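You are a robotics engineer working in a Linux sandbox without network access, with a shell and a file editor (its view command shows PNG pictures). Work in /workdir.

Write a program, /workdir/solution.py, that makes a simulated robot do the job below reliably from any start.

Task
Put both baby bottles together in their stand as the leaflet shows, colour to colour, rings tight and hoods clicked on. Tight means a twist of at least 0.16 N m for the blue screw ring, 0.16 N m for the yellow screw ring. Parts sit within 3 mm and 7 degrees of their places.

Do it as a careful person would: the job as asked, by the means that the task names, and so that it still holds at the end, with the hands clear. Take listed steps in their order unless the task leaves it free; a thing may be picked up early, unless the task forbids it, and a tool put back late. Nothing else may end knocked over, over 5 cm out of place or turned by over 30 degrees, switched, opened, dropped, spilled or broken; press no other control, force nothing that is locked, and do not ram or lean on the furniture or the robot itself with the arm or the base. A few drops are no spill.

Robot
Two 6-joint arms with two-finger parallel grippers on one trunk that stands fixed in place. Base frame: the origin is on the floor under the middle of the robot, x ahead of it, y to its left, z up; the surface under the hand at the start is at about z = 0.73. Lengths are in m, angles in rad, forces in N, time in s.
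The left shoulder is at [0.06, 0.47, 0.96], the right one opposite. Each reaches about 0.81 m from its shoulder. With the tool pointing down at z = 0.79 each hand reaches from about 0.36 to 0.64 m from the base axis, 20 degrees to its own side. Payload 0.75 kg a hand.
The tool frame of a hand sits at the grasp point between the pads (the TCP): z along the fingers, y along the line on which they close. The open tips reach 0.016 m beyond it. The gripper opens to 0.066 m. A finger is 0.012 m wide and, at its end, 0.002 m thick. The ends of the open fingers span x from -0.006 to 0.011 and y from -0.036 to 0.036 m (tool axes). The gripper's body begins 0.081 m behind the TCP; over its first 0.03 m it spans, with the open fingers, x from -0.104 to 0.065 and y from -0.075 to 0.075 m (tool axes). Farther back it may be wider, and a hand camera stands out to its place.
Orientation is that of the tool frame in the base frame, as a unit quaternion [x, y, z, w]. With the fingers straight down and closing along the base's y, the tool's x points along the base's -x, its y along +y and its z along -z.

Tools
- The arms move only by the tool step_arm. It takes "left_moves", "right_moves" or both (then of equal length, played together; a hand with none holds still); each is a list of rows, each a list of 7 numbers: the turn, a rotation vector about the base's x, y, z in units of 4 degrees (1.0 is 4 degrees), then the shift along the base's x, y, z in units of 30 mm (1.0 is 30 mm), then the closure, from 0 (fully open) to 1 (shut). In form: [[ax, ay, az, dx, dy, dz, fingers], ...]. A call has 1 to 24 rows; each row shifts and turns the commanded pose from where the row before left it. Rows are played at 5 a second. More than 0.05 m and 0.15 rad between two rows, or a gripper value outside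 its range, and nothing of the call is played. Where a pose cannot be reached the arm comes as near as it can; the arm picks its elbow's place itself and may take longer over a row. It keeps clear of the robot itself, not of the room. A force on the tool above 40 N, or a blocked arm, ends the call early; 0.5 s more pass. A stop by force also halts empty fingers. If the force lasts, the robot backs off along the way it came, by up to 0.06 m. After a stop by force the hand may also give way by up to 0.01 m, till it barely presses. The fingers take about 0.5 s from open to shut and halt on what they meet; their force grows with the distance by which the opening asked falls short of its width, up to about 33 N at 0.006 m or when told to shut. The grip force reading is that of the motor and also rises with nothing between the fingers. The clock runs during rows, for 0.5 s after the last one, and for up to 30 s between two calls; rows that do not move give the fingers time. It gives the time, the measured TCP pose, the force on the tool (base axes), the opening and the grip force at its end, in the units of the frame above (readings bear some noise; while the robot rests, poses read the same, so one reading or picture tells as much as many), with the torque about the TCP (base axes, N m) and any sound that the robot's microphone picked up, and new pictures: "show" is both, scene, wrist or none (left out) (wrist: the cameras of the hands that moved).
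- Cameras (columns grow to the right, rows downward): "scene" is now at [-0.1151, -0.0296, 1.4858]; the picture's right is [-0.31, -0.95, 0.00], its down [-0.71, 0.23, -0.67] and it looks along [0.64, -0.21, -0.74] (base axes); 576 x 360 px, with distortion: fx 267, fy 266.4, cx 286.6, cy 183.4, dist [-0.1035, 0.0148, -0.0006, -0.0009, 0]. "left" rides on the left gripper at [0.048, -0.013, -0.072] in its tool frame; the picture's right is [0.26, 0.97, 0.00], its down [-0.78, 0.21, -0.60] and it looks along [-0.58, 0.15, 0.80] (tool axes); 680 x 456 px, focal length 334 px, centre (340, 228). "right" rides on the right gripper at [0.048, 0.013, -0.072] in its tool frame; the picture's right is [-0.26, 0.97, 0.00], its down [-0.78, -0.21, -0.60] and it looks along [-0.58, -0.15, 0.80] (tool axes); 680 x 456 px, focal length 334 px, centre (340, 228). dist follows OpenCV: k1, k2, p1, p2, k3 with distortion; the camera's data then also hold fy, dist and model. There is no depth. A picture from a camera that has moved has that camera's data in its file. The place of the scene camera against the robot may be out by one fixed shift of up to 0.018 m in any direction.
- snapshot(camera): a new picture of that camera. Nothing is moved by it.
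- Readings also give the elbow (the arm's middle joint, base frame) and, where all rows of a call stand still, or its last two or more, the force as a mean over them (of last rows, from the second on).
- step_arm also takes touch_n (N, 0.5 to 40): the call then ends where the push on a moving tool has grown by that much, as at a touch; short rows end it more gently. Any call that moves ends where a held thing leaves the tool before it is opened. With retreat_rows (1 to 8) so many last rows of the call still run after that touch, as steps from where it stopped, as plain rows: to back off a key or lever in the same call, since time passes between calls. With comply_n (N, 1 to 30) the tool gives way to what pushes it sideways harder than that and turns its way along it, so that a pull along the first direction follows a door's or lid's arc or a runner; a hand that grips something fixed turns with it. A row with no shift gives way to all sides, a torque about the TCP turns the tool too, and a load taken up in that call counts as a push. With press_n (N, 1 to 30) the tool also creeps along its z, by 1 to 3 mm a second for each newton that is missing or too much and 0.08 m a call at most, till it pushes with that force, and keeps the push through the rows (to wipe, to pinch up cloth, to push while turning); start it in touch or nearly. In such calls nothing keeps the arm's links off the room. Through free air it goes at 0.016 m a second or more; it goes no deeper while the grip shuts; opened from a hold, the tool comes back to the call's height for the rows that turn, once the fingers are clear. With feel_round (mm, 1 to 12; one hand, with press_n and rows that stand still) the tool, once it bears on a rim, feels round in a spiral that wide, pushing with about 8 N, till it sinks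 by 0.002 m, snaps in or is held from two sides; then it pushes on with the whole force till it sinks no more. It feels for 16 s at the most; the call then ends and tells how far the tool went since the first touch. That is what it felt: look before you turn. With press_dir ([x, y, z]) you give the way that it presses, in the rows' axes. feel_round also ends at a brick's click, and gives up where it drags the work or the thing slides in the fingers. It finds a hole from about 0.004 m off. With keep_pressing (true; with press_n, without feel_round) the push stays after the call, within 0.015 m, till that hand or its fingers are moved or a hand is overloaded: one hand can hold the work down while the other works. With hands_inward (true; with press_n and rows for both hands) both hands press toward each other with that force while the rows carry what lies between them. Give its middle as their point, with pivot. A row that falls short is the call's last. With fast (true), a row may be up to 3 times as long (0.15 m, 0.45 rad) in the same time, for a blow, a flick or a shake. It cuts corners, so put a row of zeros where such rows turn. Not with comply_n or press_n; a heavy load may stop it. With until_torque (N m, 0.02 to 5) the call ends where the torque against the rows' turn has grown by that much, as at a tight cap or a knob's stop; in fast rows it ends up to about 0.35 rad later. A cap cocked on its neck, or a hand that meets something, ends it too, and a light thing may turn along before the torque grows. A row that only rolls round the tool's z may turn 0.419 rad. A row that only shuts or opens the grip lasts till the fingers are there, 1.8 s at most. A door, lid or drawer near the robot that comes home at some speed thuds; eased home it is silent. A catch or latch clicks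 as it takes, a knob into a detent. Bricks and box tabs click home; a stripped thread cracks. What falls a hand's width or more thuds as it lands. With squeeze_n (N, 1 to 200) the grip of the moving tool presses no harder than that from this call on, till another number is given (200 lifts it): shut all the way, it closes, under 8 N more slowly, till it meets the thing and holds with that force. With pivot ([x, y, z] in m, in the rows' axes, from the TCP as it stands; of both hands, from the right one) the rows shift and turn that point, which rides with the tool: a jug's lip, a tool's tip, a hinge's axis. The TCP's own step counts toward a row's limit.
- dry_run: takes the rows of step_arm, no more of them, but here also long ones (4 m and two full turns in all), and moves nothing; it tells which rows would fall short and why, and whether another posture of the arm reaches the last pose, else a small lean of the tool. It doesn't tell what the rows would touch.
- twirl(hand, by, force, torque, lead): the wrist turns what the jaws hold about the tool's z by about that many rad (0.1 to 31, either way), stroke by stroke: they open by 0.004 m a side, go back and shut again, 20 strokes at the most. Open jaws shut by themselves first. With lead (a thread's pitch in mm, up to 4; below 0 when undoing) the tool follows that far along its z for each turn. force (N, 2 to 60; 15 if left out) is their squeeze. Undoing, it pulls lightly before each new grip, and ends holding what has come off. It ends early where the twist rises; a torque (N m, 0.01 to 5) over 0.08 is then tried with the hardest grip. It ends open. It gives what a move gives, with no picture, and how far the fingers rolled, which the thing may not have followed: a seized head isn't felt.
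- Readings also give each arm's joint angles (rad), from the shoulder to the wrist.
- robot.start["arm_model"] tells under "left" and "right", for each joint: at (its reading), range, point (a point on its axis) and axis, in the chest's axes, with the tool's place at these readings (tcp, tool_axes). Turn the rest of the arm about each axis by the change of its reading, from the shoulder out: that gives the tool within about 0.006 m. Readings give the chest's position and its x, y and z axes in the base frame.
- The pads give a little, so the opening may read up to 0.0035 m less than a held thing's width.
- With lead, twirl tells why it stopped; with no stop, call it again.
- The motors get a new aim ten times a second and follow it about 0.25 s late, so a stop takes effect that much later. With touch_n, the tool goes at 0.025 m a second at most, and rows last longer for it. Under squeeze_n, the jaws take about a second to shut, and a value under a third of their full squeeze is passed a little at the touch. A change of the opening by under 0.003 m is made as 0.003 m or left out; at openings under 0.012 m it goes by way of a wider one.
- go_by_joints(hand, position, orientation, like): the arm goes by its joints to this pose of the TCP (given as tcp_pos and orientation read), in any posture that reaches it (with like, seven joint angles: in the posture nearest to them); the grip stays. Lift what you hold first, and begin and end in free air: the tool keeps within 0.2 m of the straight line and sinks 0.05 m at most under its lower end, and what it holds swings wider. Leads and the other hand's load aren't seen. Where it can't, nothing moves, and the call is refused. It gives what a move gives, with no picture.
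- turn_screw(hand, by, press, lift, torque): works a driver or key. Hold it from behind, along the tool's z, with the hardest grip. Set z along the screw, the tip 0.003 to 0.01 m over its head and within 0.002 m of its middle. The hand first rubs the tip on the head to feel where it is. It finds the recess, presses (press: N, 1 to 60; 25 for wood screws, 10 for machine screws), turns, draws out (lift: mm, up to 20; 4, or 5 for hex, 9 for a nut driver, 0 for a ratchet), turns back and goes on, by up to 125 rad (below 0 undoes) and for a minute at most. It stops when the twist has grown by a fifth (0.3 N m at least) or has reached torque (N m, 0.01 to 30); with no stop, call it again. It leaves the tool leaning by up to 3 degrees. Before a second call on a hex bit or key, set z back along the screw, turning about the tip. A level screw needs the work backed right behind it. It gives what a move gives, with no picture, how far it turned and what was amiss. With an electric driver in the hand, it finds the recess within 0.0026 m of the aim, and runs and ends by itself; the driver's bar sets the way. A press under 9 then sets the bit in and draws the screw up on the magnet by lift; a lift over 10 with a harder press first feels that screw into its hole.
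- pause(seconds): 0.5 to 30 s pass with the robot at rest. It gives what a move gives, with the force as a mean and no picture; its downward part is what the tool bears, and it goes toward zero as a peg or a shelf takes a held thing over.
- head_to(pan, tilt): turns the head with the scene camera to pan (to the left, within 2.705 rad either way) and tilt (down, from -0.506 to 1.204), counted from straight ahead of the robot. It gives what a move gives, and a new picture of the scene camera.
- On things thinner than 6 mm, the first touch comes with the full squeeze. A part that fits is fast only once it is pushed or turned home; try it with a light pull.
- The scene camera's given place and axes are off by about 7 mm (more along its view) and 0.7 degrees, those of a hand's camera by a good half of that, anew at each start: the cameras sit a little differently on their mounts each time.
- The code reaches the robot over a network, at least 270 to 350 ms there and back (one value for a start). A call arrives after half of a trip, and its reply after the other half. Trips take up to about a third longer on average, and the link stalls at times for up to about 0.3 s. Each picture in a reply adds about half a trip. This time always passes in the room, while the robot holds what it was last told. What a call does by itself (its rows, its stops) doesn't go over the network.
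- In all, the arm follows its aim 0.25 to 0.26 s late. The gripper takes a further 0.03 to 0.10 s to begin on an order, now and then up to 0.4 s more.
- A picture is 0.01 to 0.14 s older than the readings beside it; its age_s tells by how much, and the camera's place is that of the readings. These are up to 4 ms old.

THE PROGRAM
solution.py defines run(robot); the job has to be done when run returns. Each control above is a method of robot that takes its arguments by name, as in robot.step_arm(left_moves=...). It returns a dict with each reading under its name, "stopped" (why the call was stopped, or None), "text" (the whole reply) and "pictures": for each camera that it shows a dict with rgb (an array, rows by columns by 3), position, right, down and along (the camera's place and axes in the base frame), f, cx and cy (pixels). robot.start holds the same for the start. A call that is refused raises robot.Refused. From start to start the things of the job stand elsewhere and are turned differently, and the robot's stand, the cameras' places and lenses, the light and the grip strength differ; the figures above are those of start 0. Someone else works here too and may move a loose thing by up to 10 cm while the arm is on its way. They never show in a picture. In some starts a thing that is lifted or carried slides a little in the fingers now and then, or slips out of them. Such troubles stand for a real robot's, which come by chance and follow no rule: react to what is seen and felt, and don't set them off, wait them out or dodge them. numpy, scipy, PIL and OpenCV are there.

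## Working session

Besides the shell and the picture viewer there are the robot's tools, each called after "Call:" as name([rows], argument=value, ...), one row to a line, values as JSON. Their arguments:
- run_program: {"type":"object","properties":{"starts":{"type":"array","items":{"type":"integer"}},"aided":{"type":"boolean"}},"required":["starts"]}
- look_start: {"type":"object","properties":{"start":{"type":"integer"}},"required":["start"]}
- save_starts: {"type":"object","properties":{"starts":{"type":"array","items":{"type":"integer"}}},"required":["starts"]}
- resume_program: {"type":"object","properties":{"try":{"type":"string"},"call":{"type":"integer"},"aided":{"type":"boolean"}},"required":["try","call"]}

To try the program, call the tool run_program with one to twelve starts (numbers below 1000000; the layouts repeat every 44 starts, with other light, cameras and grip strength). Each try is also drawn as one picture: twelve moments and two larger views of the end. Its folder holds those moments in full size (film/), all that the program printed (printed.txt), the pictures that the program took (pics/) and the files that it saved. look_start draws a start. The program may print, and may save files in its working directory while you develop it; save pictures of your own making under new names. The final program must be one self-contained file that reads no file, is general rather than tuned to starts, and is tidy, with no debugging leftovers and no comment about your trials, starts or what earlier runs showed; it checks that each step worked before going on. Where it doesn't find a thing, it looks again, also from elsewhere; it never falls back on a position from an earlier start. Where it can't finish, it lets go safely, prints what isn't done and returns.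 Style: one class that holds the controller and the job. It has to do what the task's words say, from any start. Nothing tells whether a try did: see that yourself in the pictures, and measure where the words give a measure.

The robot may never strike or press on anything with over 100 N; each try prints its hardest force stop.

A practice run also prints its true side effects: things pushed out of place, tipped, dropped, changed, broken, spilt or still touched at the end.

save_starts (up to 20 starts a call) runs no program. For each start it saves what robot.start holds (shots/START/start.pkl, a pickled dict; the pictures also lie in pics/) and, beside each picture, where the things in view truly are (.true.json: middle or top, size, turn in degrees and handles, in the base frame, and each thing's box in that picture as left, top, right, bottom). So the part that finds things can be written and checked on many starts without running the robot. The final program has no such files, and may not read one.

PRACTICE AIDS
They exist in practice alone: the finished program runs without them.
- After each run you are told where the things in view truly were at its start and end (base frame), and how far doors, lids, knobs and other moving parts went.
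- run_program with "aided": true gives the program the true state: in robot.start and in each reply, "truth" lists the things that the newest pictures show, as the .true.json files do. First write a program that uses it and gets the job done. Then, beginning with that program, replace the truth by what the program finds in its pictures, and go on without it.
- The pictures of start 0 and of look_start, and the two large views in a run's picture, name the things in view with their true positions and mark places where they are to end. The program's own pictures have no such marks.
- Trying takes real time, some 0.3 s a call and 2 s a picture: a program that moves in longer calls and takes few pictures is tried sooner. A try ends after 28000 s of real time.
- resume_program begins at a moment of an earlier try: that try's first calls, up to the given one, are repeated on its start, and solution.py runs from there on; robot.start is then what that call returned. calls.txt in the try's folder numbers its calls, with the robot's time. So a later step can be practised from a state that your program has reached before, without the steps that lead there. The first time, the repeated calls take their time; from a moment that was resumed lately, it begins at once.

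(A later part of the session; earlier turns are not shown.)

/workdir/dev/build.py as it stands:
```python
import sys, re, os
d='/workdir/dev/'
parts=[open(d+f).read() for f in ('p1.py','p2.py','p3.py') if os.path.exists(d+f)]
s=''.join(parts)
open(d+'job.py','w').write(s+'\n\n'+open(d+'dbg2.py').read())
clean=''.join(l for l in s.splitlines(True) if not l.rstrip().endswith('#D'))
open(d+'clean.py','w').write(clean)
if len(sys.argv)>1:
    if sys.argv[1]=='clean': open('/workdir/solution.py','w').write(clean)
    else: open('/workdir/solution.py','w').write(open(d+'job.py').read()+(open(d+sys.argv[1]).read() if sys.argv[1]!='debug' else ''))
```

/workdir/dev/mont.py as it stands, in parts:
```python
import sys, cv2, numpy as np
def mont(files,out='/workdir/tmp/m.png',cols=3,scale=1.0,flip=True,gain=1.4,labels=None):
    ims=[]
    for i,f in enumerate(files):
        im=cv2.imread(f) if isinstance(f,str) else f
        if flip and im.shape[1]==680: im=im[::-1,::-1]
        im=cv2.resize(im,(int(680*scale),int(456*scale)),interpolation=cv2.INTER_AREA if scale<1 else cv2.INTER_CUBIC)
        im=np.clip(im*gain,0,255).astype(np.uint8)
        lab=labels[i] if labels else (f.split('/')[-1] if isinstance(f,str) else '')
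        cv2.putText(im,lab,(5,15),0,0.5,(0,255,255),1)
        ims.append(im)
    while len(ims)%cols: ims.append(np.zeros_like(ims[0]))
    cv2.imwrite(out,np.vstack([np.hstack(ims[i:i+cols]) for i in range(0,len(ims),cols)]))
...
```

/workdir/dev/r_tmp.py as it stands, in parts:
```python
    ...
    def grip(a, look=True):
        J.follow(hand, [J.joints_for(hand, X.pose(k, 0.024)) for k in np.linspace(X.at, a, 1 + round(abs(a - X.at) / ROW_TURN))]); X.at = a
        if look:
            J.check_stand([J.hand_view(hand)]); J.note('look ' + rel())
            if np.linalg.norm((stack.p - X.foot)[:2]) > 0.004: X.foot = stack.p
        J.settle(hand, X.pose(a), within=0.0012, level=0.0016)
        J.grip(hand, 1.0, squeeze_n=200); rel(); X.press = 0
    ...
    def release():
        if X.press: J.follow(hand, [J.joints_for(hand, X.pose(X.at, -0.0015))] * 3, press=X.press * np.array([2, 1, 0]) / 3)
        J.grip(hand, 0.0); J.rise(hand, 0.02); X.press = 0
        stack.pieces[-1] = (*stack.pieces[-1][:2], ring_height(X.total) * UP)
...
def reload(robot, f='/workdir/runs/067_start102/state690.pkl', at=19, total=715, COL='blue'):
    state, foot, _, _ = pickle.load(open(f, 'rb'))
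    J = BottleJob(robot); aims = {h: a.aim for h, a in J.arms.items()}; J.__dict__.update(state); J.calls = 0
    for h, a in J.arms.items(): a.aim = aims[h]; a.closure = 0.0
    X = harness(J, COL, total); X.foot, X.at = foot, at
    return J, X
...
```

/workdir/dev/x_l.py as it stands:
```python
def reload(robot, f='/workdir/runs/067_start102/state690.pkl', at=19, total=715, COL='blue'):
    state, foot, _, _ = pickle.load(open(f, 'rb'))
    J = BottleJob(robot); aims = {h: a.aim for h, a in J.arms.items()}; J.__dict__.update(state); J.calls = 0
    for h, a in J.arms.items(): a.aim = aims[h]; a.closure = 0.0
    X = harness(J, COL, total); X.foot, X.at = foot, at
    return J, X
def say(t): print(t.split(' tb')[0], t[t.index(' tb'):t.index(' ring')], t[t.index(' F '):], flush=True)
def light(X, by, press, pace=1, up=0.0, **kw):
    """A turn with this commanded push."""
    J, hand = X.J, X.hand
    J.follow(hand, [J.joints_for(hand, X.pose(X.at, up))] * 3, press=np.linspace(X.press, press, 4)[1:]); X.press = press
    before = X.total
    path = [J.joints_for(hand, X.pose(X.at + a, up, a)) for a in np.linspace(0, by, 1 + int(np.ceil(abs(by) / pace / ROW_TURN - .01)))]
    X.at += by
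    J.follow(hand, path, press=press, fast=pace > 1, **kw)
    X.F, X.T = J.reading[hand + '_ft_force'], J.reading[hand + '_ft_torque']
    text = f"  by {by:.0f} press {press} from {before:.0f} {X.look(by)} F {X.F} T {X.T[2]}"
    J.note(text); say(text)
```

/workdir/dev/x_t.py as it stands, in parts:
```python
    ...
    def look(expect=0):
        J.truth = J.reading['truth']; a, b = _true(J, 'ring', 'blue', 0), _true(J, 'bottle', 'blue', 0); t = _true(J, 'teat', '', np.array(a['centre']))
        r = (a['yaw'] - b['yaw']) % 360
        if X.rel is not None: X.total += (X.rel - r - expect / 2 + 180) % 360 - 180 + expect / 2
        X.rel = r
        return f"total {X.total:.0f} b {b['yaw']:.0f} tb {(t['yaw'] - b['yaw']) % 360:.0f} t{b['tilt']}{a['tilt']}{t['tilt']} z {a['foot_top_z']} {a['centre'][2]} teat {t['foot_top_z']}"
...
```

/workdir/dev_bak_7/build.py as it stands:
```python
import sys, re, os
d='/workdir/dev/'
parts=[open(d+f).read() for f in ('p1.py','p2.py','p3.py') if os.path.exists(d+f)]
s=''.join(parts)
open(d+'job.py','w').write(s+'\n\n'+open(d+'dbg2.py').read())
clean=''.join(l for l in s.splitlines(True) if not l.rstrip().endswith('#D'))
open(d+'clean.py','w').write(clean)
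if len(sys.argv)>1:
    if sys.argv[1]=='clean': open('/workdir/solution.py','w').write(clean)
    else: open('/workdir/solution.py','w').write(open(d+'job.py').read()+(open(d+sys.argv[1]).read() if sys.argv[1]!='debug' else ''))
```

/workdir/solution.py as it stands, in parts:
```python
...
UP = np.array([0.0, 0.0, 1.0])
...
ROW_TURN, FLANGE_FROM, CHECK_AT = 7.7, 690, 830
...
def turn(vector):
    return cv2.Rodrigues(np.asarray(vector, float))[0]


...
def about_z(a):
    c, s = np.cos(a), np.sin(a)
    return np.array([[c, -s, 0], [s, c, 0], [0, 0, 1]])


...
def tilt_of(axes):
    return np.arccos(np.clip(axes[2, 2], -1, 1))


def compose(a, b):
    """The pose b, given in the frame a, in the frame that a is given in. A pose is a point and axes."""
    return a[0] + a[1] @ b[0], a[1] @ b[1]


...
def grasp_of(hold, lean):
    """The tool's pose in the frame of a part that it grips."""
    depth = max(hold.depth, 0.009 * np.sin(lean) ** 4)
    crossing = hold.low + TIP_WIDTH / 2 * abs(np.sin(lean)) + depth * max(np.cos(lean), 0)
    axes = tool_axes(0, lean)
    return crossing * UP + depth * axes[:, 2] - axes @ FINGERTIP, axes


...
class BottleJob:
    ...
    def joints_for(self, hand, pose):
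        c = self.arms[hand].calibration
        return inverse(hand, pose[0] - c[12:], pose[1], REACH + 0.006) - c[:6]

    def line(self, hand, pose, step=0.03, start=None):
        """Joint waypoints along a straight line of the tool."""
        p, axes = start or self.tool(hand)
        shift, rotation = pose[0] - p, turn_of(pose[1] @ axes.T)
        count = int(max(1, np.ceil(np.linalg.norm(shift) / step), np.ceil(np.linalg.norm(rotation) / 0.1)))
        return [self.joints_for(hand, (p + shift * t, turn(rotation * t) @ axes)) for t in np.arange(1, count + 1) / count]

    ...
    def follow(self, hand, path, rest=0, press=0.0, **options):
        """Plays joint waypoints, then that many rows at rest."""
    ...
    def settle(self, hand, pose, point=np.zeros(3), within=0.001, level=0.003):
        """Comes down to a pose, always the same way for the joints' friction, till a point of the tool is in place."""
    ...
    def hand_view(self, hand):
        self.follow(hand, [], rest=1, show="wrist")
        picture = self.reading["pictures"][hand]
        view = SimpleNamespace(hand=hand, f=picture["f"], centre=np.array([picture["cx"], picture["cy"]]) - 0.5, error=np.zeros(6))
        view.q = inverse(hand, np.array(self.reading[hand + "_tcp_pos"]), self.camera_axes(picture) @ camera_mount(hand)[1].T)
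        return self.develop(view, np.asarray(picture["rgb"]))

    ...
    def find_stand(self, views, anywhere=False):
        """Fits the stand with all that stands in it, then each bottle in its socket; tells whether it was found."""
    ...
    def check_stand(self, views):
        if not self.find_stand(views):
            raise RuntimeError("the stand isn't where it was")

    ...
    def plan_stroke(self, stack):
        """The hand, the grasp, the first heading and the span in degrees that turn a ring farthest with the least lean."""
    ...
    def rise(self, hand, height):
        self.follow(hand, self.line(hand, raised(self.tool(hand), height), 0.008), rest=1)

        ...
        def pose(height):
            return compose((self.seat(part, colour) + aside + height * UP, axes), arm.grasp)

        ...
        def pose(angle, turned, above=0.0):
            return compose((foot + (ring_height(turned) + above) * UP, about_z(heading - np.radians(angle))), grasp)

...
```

```bash
cd /workdir; cat > dev/r_l5.py <<'E'
def run(robot):
    import time
    t0 = time.time()
    J, X = reload(robot); hand = X.hand
    stack = J.stacks['blue']; _, grasp, heading, span = J.plan_stroke(stack); lean = np.pi - tilt_of(grasp[1])
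    def quiet(by, press, **kw):
        before = X.total
        if press != X.press: J.follow(hand, [J.joints_for(hand, X.pose(X.at))] * 2, press=np.linspace(X.press, press, 3)[1:]); X.press = press
        path = [J.joints_for(hand, X.pose(X.at + a, 0, a)) for a in np.linspace(0, by, 1 + int(np.ceil(abs(by) / ROW_TURN - .01)))[1:]]
        X.at += by; J.follow(hand, path, press=press); X.text = X.look(by)
        return X.total - before
    def test(name):
        X.grip(70, False); d = quiet(-15, 25)
        print(f't{time.time() - t0:.0f} test after {name}: moved {d:.0f}', X.text, J.reading[hand + '_ft_torque'][2], flush=True)
        if abs(d) < 5: X.release()
        return abs(d) >= 5
    def relock():
        way = 1
        for n in range(70):
            if X.total > 728: way = -1
            if X.total < 706: way = 1
            d = quiet(2.0 * way, (9, 9, 22, 22)[n % 4])
            if abs(X.spin) >= 1 and abs(d) < 1:
                d = quiet(6 * way, 12)
                if abs(d) < 3:
                    print(f'  caught at {X.total:.0f} going {way} after {n}'); d = quiet(-15 * way, 27); print('    back', d)
                    if abs(d) < 5: X.release(); return True
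            if not 15 < X.at < 125: X.release(); X.grip(70, False)
        print('  no lock'); return None
    def tp(low, depth=0.006, above=0.0, d=(0, 0), a=70, tilt=(0, 0)):
        hold = SimpleNamespace(low=low, depth=depth)
        return compose((X.foot + (0.1058 + above) * UP + np.r_[d, 0], turn(np.r_[tilt, 0]) @ about_z(heading - np.radians(a))), grasp_of(hold, lean))
    circle = [np.array([np.cos(a), np.sin(a)]) for a in np.arange(0, 13, 0.8)]
    def press_top():
        J.rise(hand, 0.03); J.grip(hand, 1.0, squeeze_n=200); J.settle(hand, tp(0.0495, 0, 0.006)); q = J.joints_for(hand, tp(0.0495, 0))
        J.follow(hand, [q] * 10, press=np.r_[0, 5, 10, 15, 20, 25, 25, 25, 10, 0]); J.rise(hand, 0.02); J.grip(hand, 0.0)
    def nipple():
        J.rise(hand, 0.01); J.settle(hand, tp(0.036)); print('   w', J.grip(hand, 1.0, squeeze_n=15))
        J.follow(hand, [J.joints_for(hand, tp(0.036, d=0.012 * c)) for c in circle] + [J.joints_for(hand, tp(0.036))] * 2, press=8); J.grip(hand, 0.0); J.rise(hand, 0.01)
    def dome():
        J.settle(hand, tp(0.0195)); print('   w', J.grip(hand, 1.0, squeeze_n=30))
        for a, press in ((100, 0), (70, 0), (100, 15), (70, 15)):
            J.follow(hand, [J.joints_for(hand, tp(0.0195, a=k)) for k in np.linspace(170 - a, a, 5)], press=press); print('   dome', a, press, X.look())
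        J.follow(hand, [J.joints_for(hand, tp(0.0195, d=0.012 * c)) for c in circle] + [J.joints_for(hand, tp(0.0195))] * 2, press=12); J.grip(hand, 0.0); J.rise(hand, 0.02)
    def rock():
        X.grip(110, False); quiet(-1, 25)
        def tilted(a, c):
            p, R = X.pose(a); T = turn(np.r_[0.07 * c, 0]); centre = X.foot + 0.05 * UP
            return centre + T @ (p - centre), T @ R
        J.follow(hand, [J.joints_for(hand, tilted(110 - 4 * k, c)) for k, c in enumerate(circle)] + [J.joints_for(hand, X.pose(44))] * 2, press=23)
        X.at = 44; print('   rock', X.look(-30)); X.release()
    def drop():
        X.grip(70, False); J.rise(hand, 0.008); J.grip(hand, 0.0); J.rise(hand, 0.012)
    moves = [drop, press_top, nipple, dome, rock]
    X.look(); locked = not test('nothing')
    while time.time() - t0 < 1000:
        if not locked:
            locked = relock(); continue
        for m in list(moves):
            try:
                m(); print('  ', m.__name__, X.look())
                J.follow(hand, J.line(hand, X.pose(70, 0.024))); X.at = 70; J.check_stand([J.hand_view(hand)])
                if np.linalg.norm((stack.p - X.foot)[:2]) > 0.004: X.foot = stack.p
            except RuntimeError as e:
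                print('  ', m.__name__, e); X.press = 0; J.grip(hand, 0.0); J.rise(hand, 0.02); X.at = 70
            if test(m.__name__):
                moves.remove(m); moves.insert(0, m); locked = False; break
        else: break
E
cat dev/x_g.py dev/x_l.py dev/r_l5.py > dev/r_tmp.py; python3 dev/build.py r_tmp.py; python3 -c "import ast;ast.parse(open('/workdir/solution.py').read())"
```

```text
(no output)
```

Call:
resume_program(try="067_start102", call=360, aided=true)

```text
start 102: the program ran to its end; ended at 1150 s after 113 calls; force stops 0; side effects: none; picture: runs/072_start102/film.png
truly, at the start (base frame, m): blue baby bottle middle [0.477, 0.161, 0.796], turned 175.0 degrees; bottle teat middle [0.562, 0.082, 0.764], turned -117.0 degrees; yellow baby bottle middle [0.555, -0.167, 0.796], turned -117.0 degrees; bottle teat middle [0.539, -0.072, 0.764], turned 110.0 degrees; blue screw ring middle [0.32, -0.263, 0.75], turned -150.0 degrees; blue bottle hood middle [0.385, 0.225, 0.764], turned -180.0 degrees; yellow screw ring middle [0.301, 0.132, 0.75], turned 91.0 degrees; yellow bottle hood middle [0.324, -0.074, 0.764], turned 53.0 degrees; green draining board middle [0.42, -0.015, 0.735], turned -90.0 degrees; bottle stand middle [0.45, -0.015, 0.759], turned -90.0 degrees
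truly, at the end (base frame, m): blue baby bottle middle [0.464, -0.001, 0.804], turned -109.0 degrees; bottle teat middle [0.465, 0.0, 0.878], turned -21.0 degrees; yellow baby bottle middle [0.464, -0.11, 0.804], turned -102.0 degrees; bottle teat middle [0.465, -0.11, 0.878], turned -40.0 degrees; blue screw ring middle [0.464, -0.001, 0.86], turned 114.0 degrees; blue bottle hood middle [0.385, 0.225, 0.764], turned -180.0 degrees; yellow screw ring middle [0.301, 0.132, 0.75], turned 91.0 degrees; yellow bottle hood middle [0.324, -0.074, 0.764], turned 53.0 degrees; green draining board middle [0.42, -0.015, 0.735], turned -90.0 degrees; bottle stand middle [0.464, -0.055, 0.759], turned -90.0 degrees; bottle leaflet middle [0.729, -0.068, 0.863], turned -88.0 degrees
stroke left 0.2 138.6
t23 test after nothing: moved 1 total 716 spin -13 tb 95 t222 ring [0.447, 0.043, 0.86] teat [0.446, 0.043, 0.879] bottle [0.448, 0.043] -0.41
   drop total 716 spin 0 tb 95 t000 ring [0.449, 0.042, 0.86] teat [0.449, 0.042, 0.878] bottle [0.449, 0.042]
t74 test after drop: moved 1 total 716 spin -15 tb 95 t111 ring [0.448, 0.043, 0.859] teat [0.447, 0.043, 0.878] bottle [0.449, 0.043] -0.38
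   press_top total 716 spin 11 tb 88 t000 ring [0.467, 0.016, 0.86] teat [0.467, 0.016, 0.879] bottle [0.467, 0.016]
   press_top the stand isn't where it was
t191 test after press_top: moved 0 total 715 spin -1 tb 88 t333 ring [0.466, 0.021, 0.86] teat [0.465, 0.022, 0.879] bottle [0.467, 0.019] -0.2
   w 0.0
   nipple total 715 spin -5 tb 89 t000 ring [0.464, 0.0, 0.86] teat [0.465, 0.0, 0.878] bottle [0.464, 0.0]
   nipple the stand isn't where it was
t251 test after nipple: moved 0 total 715 spin 0 tb 89 t000 ring [0.464, 0.0, 0.86] teat [0.465, 0.0, 0.878] bottle [0.464, 0.0] -0.08
   w 0.0
   dome 100 0 total 715 spin 0 tb 89 t000 ring [0.464, 0.0, 0.86] teat [0.465, 0.0, 0.878] bottle [0.464, 0.0]
   dome 70 0 total 715 spin 0 tb 89 t000 ring [0.464, 0.0, 0.86] teat [0.465, 0.0, 0.878] bottle [0.464, 0.0]
   dome 100 15 total 715 spin 0 tb 89 t000 ring [0.464, 0.0, 0.86] teat [0.465, 0.0, 0.878] bottle [0.464, 0.0]
   dome 70 15 total 715 spin 0 tb 89 t000 ring [0.464, 0.0, 0.86] teat [0.465, 0.0, 0.878] bottle [0.464, 0.0]
   dome total 715 spin 0 tb 89 t000 ring [0.464, 0.0, 0.86] teat [0.465, 0.0, 0.878] bottle [0.464, 0.0]
   dome the stand isn't where it was
t289 test after dome: moved 0 total 715 spin 0 tb 89 t000 ring [0.464, 0.0, 0.86] teat [0.465, 0.0, 0.878] bottle [0.464, 0.0] -0.09
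   rock total 715 spin 0 tb 89 t000 ring [0.464, 0.0, 0.86] teat [0.465, 0.0, 0.878] bottle [0.464, 0.0]
   rock total 716 spin -1 tb 88 t000 ring [0.464, -0.001, 0.86] teat [0.465, 0.0, 0.878] bottle [0.464, -0.001]
   rock the stand isn't where it was
t325 test after rock: moved 0 total 716 spin 0 tb 88 t000 ring [0.464, -0.001, 0.86] teat [0.465, 0.0, 0.878] bottle [0.464, -0.001] -0.08
```

```bash
cd /workdir; cat runs/072_start102/printed.txt | cut -c1-200
```

```text
stroke left 0.2 138.6
t23 test after nothing: moved 1 total 716 spin -13 tb 95 t222 ring [0.447, 0.043, 0.86] teat [0.446, 0.043, 0.879] bottle [0.448, 0.043] -0.41
   drop total 716 spin 0 tb 95 t000 ring [0.449, 0.042, 0.86] teat [0.449, 0.042, 0.878] bottle [0.449, 0.042]
t74 test after drop: moved 1 total 716 spin -15 tb 95 t111 ring [0.448, 0.043, 0.859] teat [0.447, 0.043, 0.878] bottle [0.449, 0.043] -0.38
   press_top total 716 spin 11 tb 88 t000 ring [0.467, 0.016, 0.86] teat [0.467, 0.016, 0.879] bottle [0.467, 0.016]
   press_top the stand isn't where it was
t191 test after press_top: moved 0 total 715 spin -1 tb 88 t333 ring [0.466, 0.021, 0.86] teat [0.465, 0.022, 0.879] bottle [0.467, 0.019] -0.2
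   w 0.0
   nipple total 715 spin -5 tb 89 t000 ring [0.464, 0.0, 0.86] teat [0.465, 0.0, 0.878] bottle [0.464, 0.0]
   nipple the stand isn't where it was
t251 test after nipple: moved 0 total 715 spin 0 tb 89 t000 ring [0.464, 0.0, 0.86] teat [0.465, 0.0, 0.878] bottle [0.464, 0.0] -0.08
   w 0.0
   dome 100 0 total 715 spin 0 tb 89 t000 ring [0.464, 0.0, 0.86] teat [0.465, 0.0, 0.878] bottle [0.464, 0.0]
   dome 70 0 total 715 spin 0 tb 89 t000 ring [0.464, 0.0, 0.86] teat [0.465, 0.0, 0.878] bottle [0.464, 0.0]
   dome 100 15 total 715 spin 0 tb 89 t000 ring [0.464, 0.0, 0.86] teat [0.465, 0.0, 0.878] bottle [0.464, 0.0]
   dome 70 15 total 715 spin 0 tb 89 t000 ring [0.464, 0.0, 0.86] teat [0.465, 0.0, 0.878] bottle [0.464, 0.0]
   dome total 715 spin 0 tb 89 t000 ring [0.464, 0.0, 0.86] teat [0.465, 0.0, 0.878] bottle [0.464, 0.0]
   dome the stand isn't where it was
t289 test after dome: moved 0 total 715 spin 0 tb 89 t000 ring [0.464, 0.0, 0.86] teat [0.465, 0.0, 0.878] bottle [0.464, 0.0] -0.09
   rock total 715 spin 0 tb 89 t000 ring [0.464, 0.0, 0.86] teat [0.465, 0.0, 0.878] bottle [0.464, 0.0]
   rock total 716 spin -1 tb 88 t000 ring [0.464, -0.001, 0.86] teat [0.465, 0.0, 0.878] bottle [0.464, -0.001]
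   rock the stand isn't where it was
t325 test after rock: moved 0 total 716 spin 0 tb 88 t000 ring [0.464, -0.001, 0.86] teat [0.465, 0.0, 0.878] bottle [0.464, -0.001] -0.08
```

```bash
cd /workdir; ls runs | tail -3; md5sum solution.py dev/final_v1.py; python3 - <<'E'
import sys; sys.path.insert(0,'/workdir/tmp'); from ed import *
f='/workdir/dev/r_l5.py'
s=open(f).read()
s=s.replace("moves = [drop, press_top, nipple, dome, rock]","moves = [dome, nipple, rock]")
s=s.replace("J.settle(hand, tp(0.0195)); print('   w', J.grip(hand, 1.0, squeeze_n=30))","J.settle(hand, tp(0.0195)); print('   w', J.grip(hand, 1.0, squeeze_n=30), X.look())")
s=s.replace("0.012 * c)) for c in circle] + [J.joints_for(hand, tp(0.036))] * 2, press=8)","0.006 * c)) for c in circle] + [J.joints_for(hand, tp(0.036))] * 2, press=6)")
s=s.replace("0.012 * c)) for c in circle] + [J.joints_for(hand, tp(0.0195))] * 2, press=12)","0.007 * c)) for c in circle] + [J.joints_for(hand, tp(0.0195))] * 2, press=12)")
s=s.replace("J.check_stand([J.hand_view(hand)])\n                if np","J.find_stand([J.hand_view(hand)], True)\n                if np")
open(f,'w').write(s)
E
cat dev/x_g.py dev/x_l.py dev/r_l5.py > dev/r_tmp.py; python3 dev/build.py r_tmp.py; python3 -c "import ast;ast.parse(open('/workdir/solution.py').read())"
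```

```text
070_start102
071_start102
072_start102
90d72026d0403f5e3a8ee092c08f6bed  solution.py
93220bc3d728f07868192c94e409ab29  dev/final_v1.py
```

Call:
resume_program(try="067_start102", call=360, aided=true)

```text
start 102: the program ran to its end; ended at 1326 s after 291 calls; force stops 0; side effects: blue ring is still touched; picture: runs/073_start102/film.png
truly, at the start (base frame, m): blue baby bottle middle [0.477, 0.161, 0.796], turned 175.0 degrees; bottle teat middle [0.562, 0.082, 0.764], turned -117.0 degrees; yellow baby bottle middle [0.555, -0.167, 0.796], turned -117.0 degrees; bottle teat middle [0.539, -0.072, 0.764], turned 110.0 degrees; blue screw ring middle [0.32, -0.263, 0.75], turned -150.0 degrees; blue bottle hood middle [0.385, 0.225, 0.764], turned -180.0 degrees; yellow screw ring middle [0.301, 0.132, 0.75], turned 91.0 degrees; yellow bottle hood middle [0.324, -0.074, 0.764], turned 53.0 degrees; green draining board middle [0.42, -0.015, 0.735], turned -90.0 degrees; bottle stand middle [0.45, -0.015, 0.759], turned -90.0 degrees
truly, at the end (base frame, m): blue baby bottle middle [0.443, 0.044, 0.804], turned -61.0 degrees; bottle teat middle [0.444, 0.044, 0.878], turned 29.0 degrees; yellow baby bottle middle [0.446, -0.066, 0.804], turned -100.0 degrees; bottle teat middle [0.447, -0.066, 0.878], turned -37.0 degrees; blue screw ring middle [0.443, 0.044, 0.859], turned 148.0 degrees; blue bottle hood middle [0.384, 0.225, 0.764], turned -180.0 degrees; yellow screw ring middle [0.301, 0.132, 0.75], turned 91.0 degrees; yellow bottle hood middle [0.324, -0.074, 0.764], turned 53.0 degrees; bottle stand middle [0.445, -0.011, 0.759], turned -89.0 degrees; green draining board middle [0.42, -0.015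, 0.735], turned -90.0 degrees; bottle leaflet middle [0.729, -0.068, 0.863], turned -88.0 degrees
stroke left 0.2 138.6
t18 test after nothing: moved 1 total 716 spin -13 tb 95 t111 ring [0.448, 0.043, 0.859] teat [0.447, 0.043, 0.878] bottle [0.449, 0.043] -0.4
   w 0.0198 total 715 spin 0 tb 95 t000 ring [0.449, 0.042, 0.86] teat [0.45, 0.041, 0.879] bottle [0.449, 0.042]
   dome 100 0 total 715 spin 22 tb 88 t000 ring [0.447, 0.041, 0.86] teat [0.448, 0.041, 0.879] bottle [0.447, 0.041]
   dome 70 0 total 716 spin -26 tb 91 t000 ring [0.449, 0.04, 0.86] teat [0.45, 0.041, 0.878] bottle [0.449, 0.04]
   dome 100 15 total 715 spin 30 tb 91 t000 ring [0.447, 0.042, 0.859] teat [0.448, 0.042, 0.878] bottle [0.447, 0.042]
   dome 70 15 total 716 spin -29 tb 91 t000 ring [0.448, 0.043, 0.859] teat [0.45, 0.043, 0.878] bottle [0.448, 0.043]
   dome total 717 spin -3 tb 91 t111 ring [0.445, 0.041, 0.86] teat [0.445, 0.042, 0.879] bottle [0.446, 0.042]
t104 test after dome: moved 0 total 717 spin -14 tb 90 t111 ring [0.445, 0.044, 0.859] teat [0.445, 0.043, 0.878] bottle [0.446, 0.043] -0.37
   w 0.0107
   nipple total 717 spin 0 tb 90 t000 ring [0.448, 0.042, 0.86] teat [0.447, 0.041, 0.878] bottle [0.448, 0.042]
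t167 test after nipple: moved 0 total 717 spin -15 tb 89 t111 ring [0.446, 0.044, 0.859] teat [0.445, 0.043, 0.878] bottle [0.446, 0.043] -0.41
   rock total 677 spin -25 tb 90 t111 ring [0.445, 0.043, 0.86] teat [0.444, 0.042, 0.878] bottle [0.445, 0.043]
   rock total 677 spin 0 tb 89 t000 ring [0.447, 0.042, 0.86] teat [0.447, 0.043, 0.878] bottle [0.447, 0.042]
t245 test after rock: moved -12 total 665 spin -1 tb 89 t111 ring [0.445, 0.044, 0.86] teat [0.445, 0.044, 0.878] bottle [0.446, 0.043] -0.16
  no lock
  no lock
```

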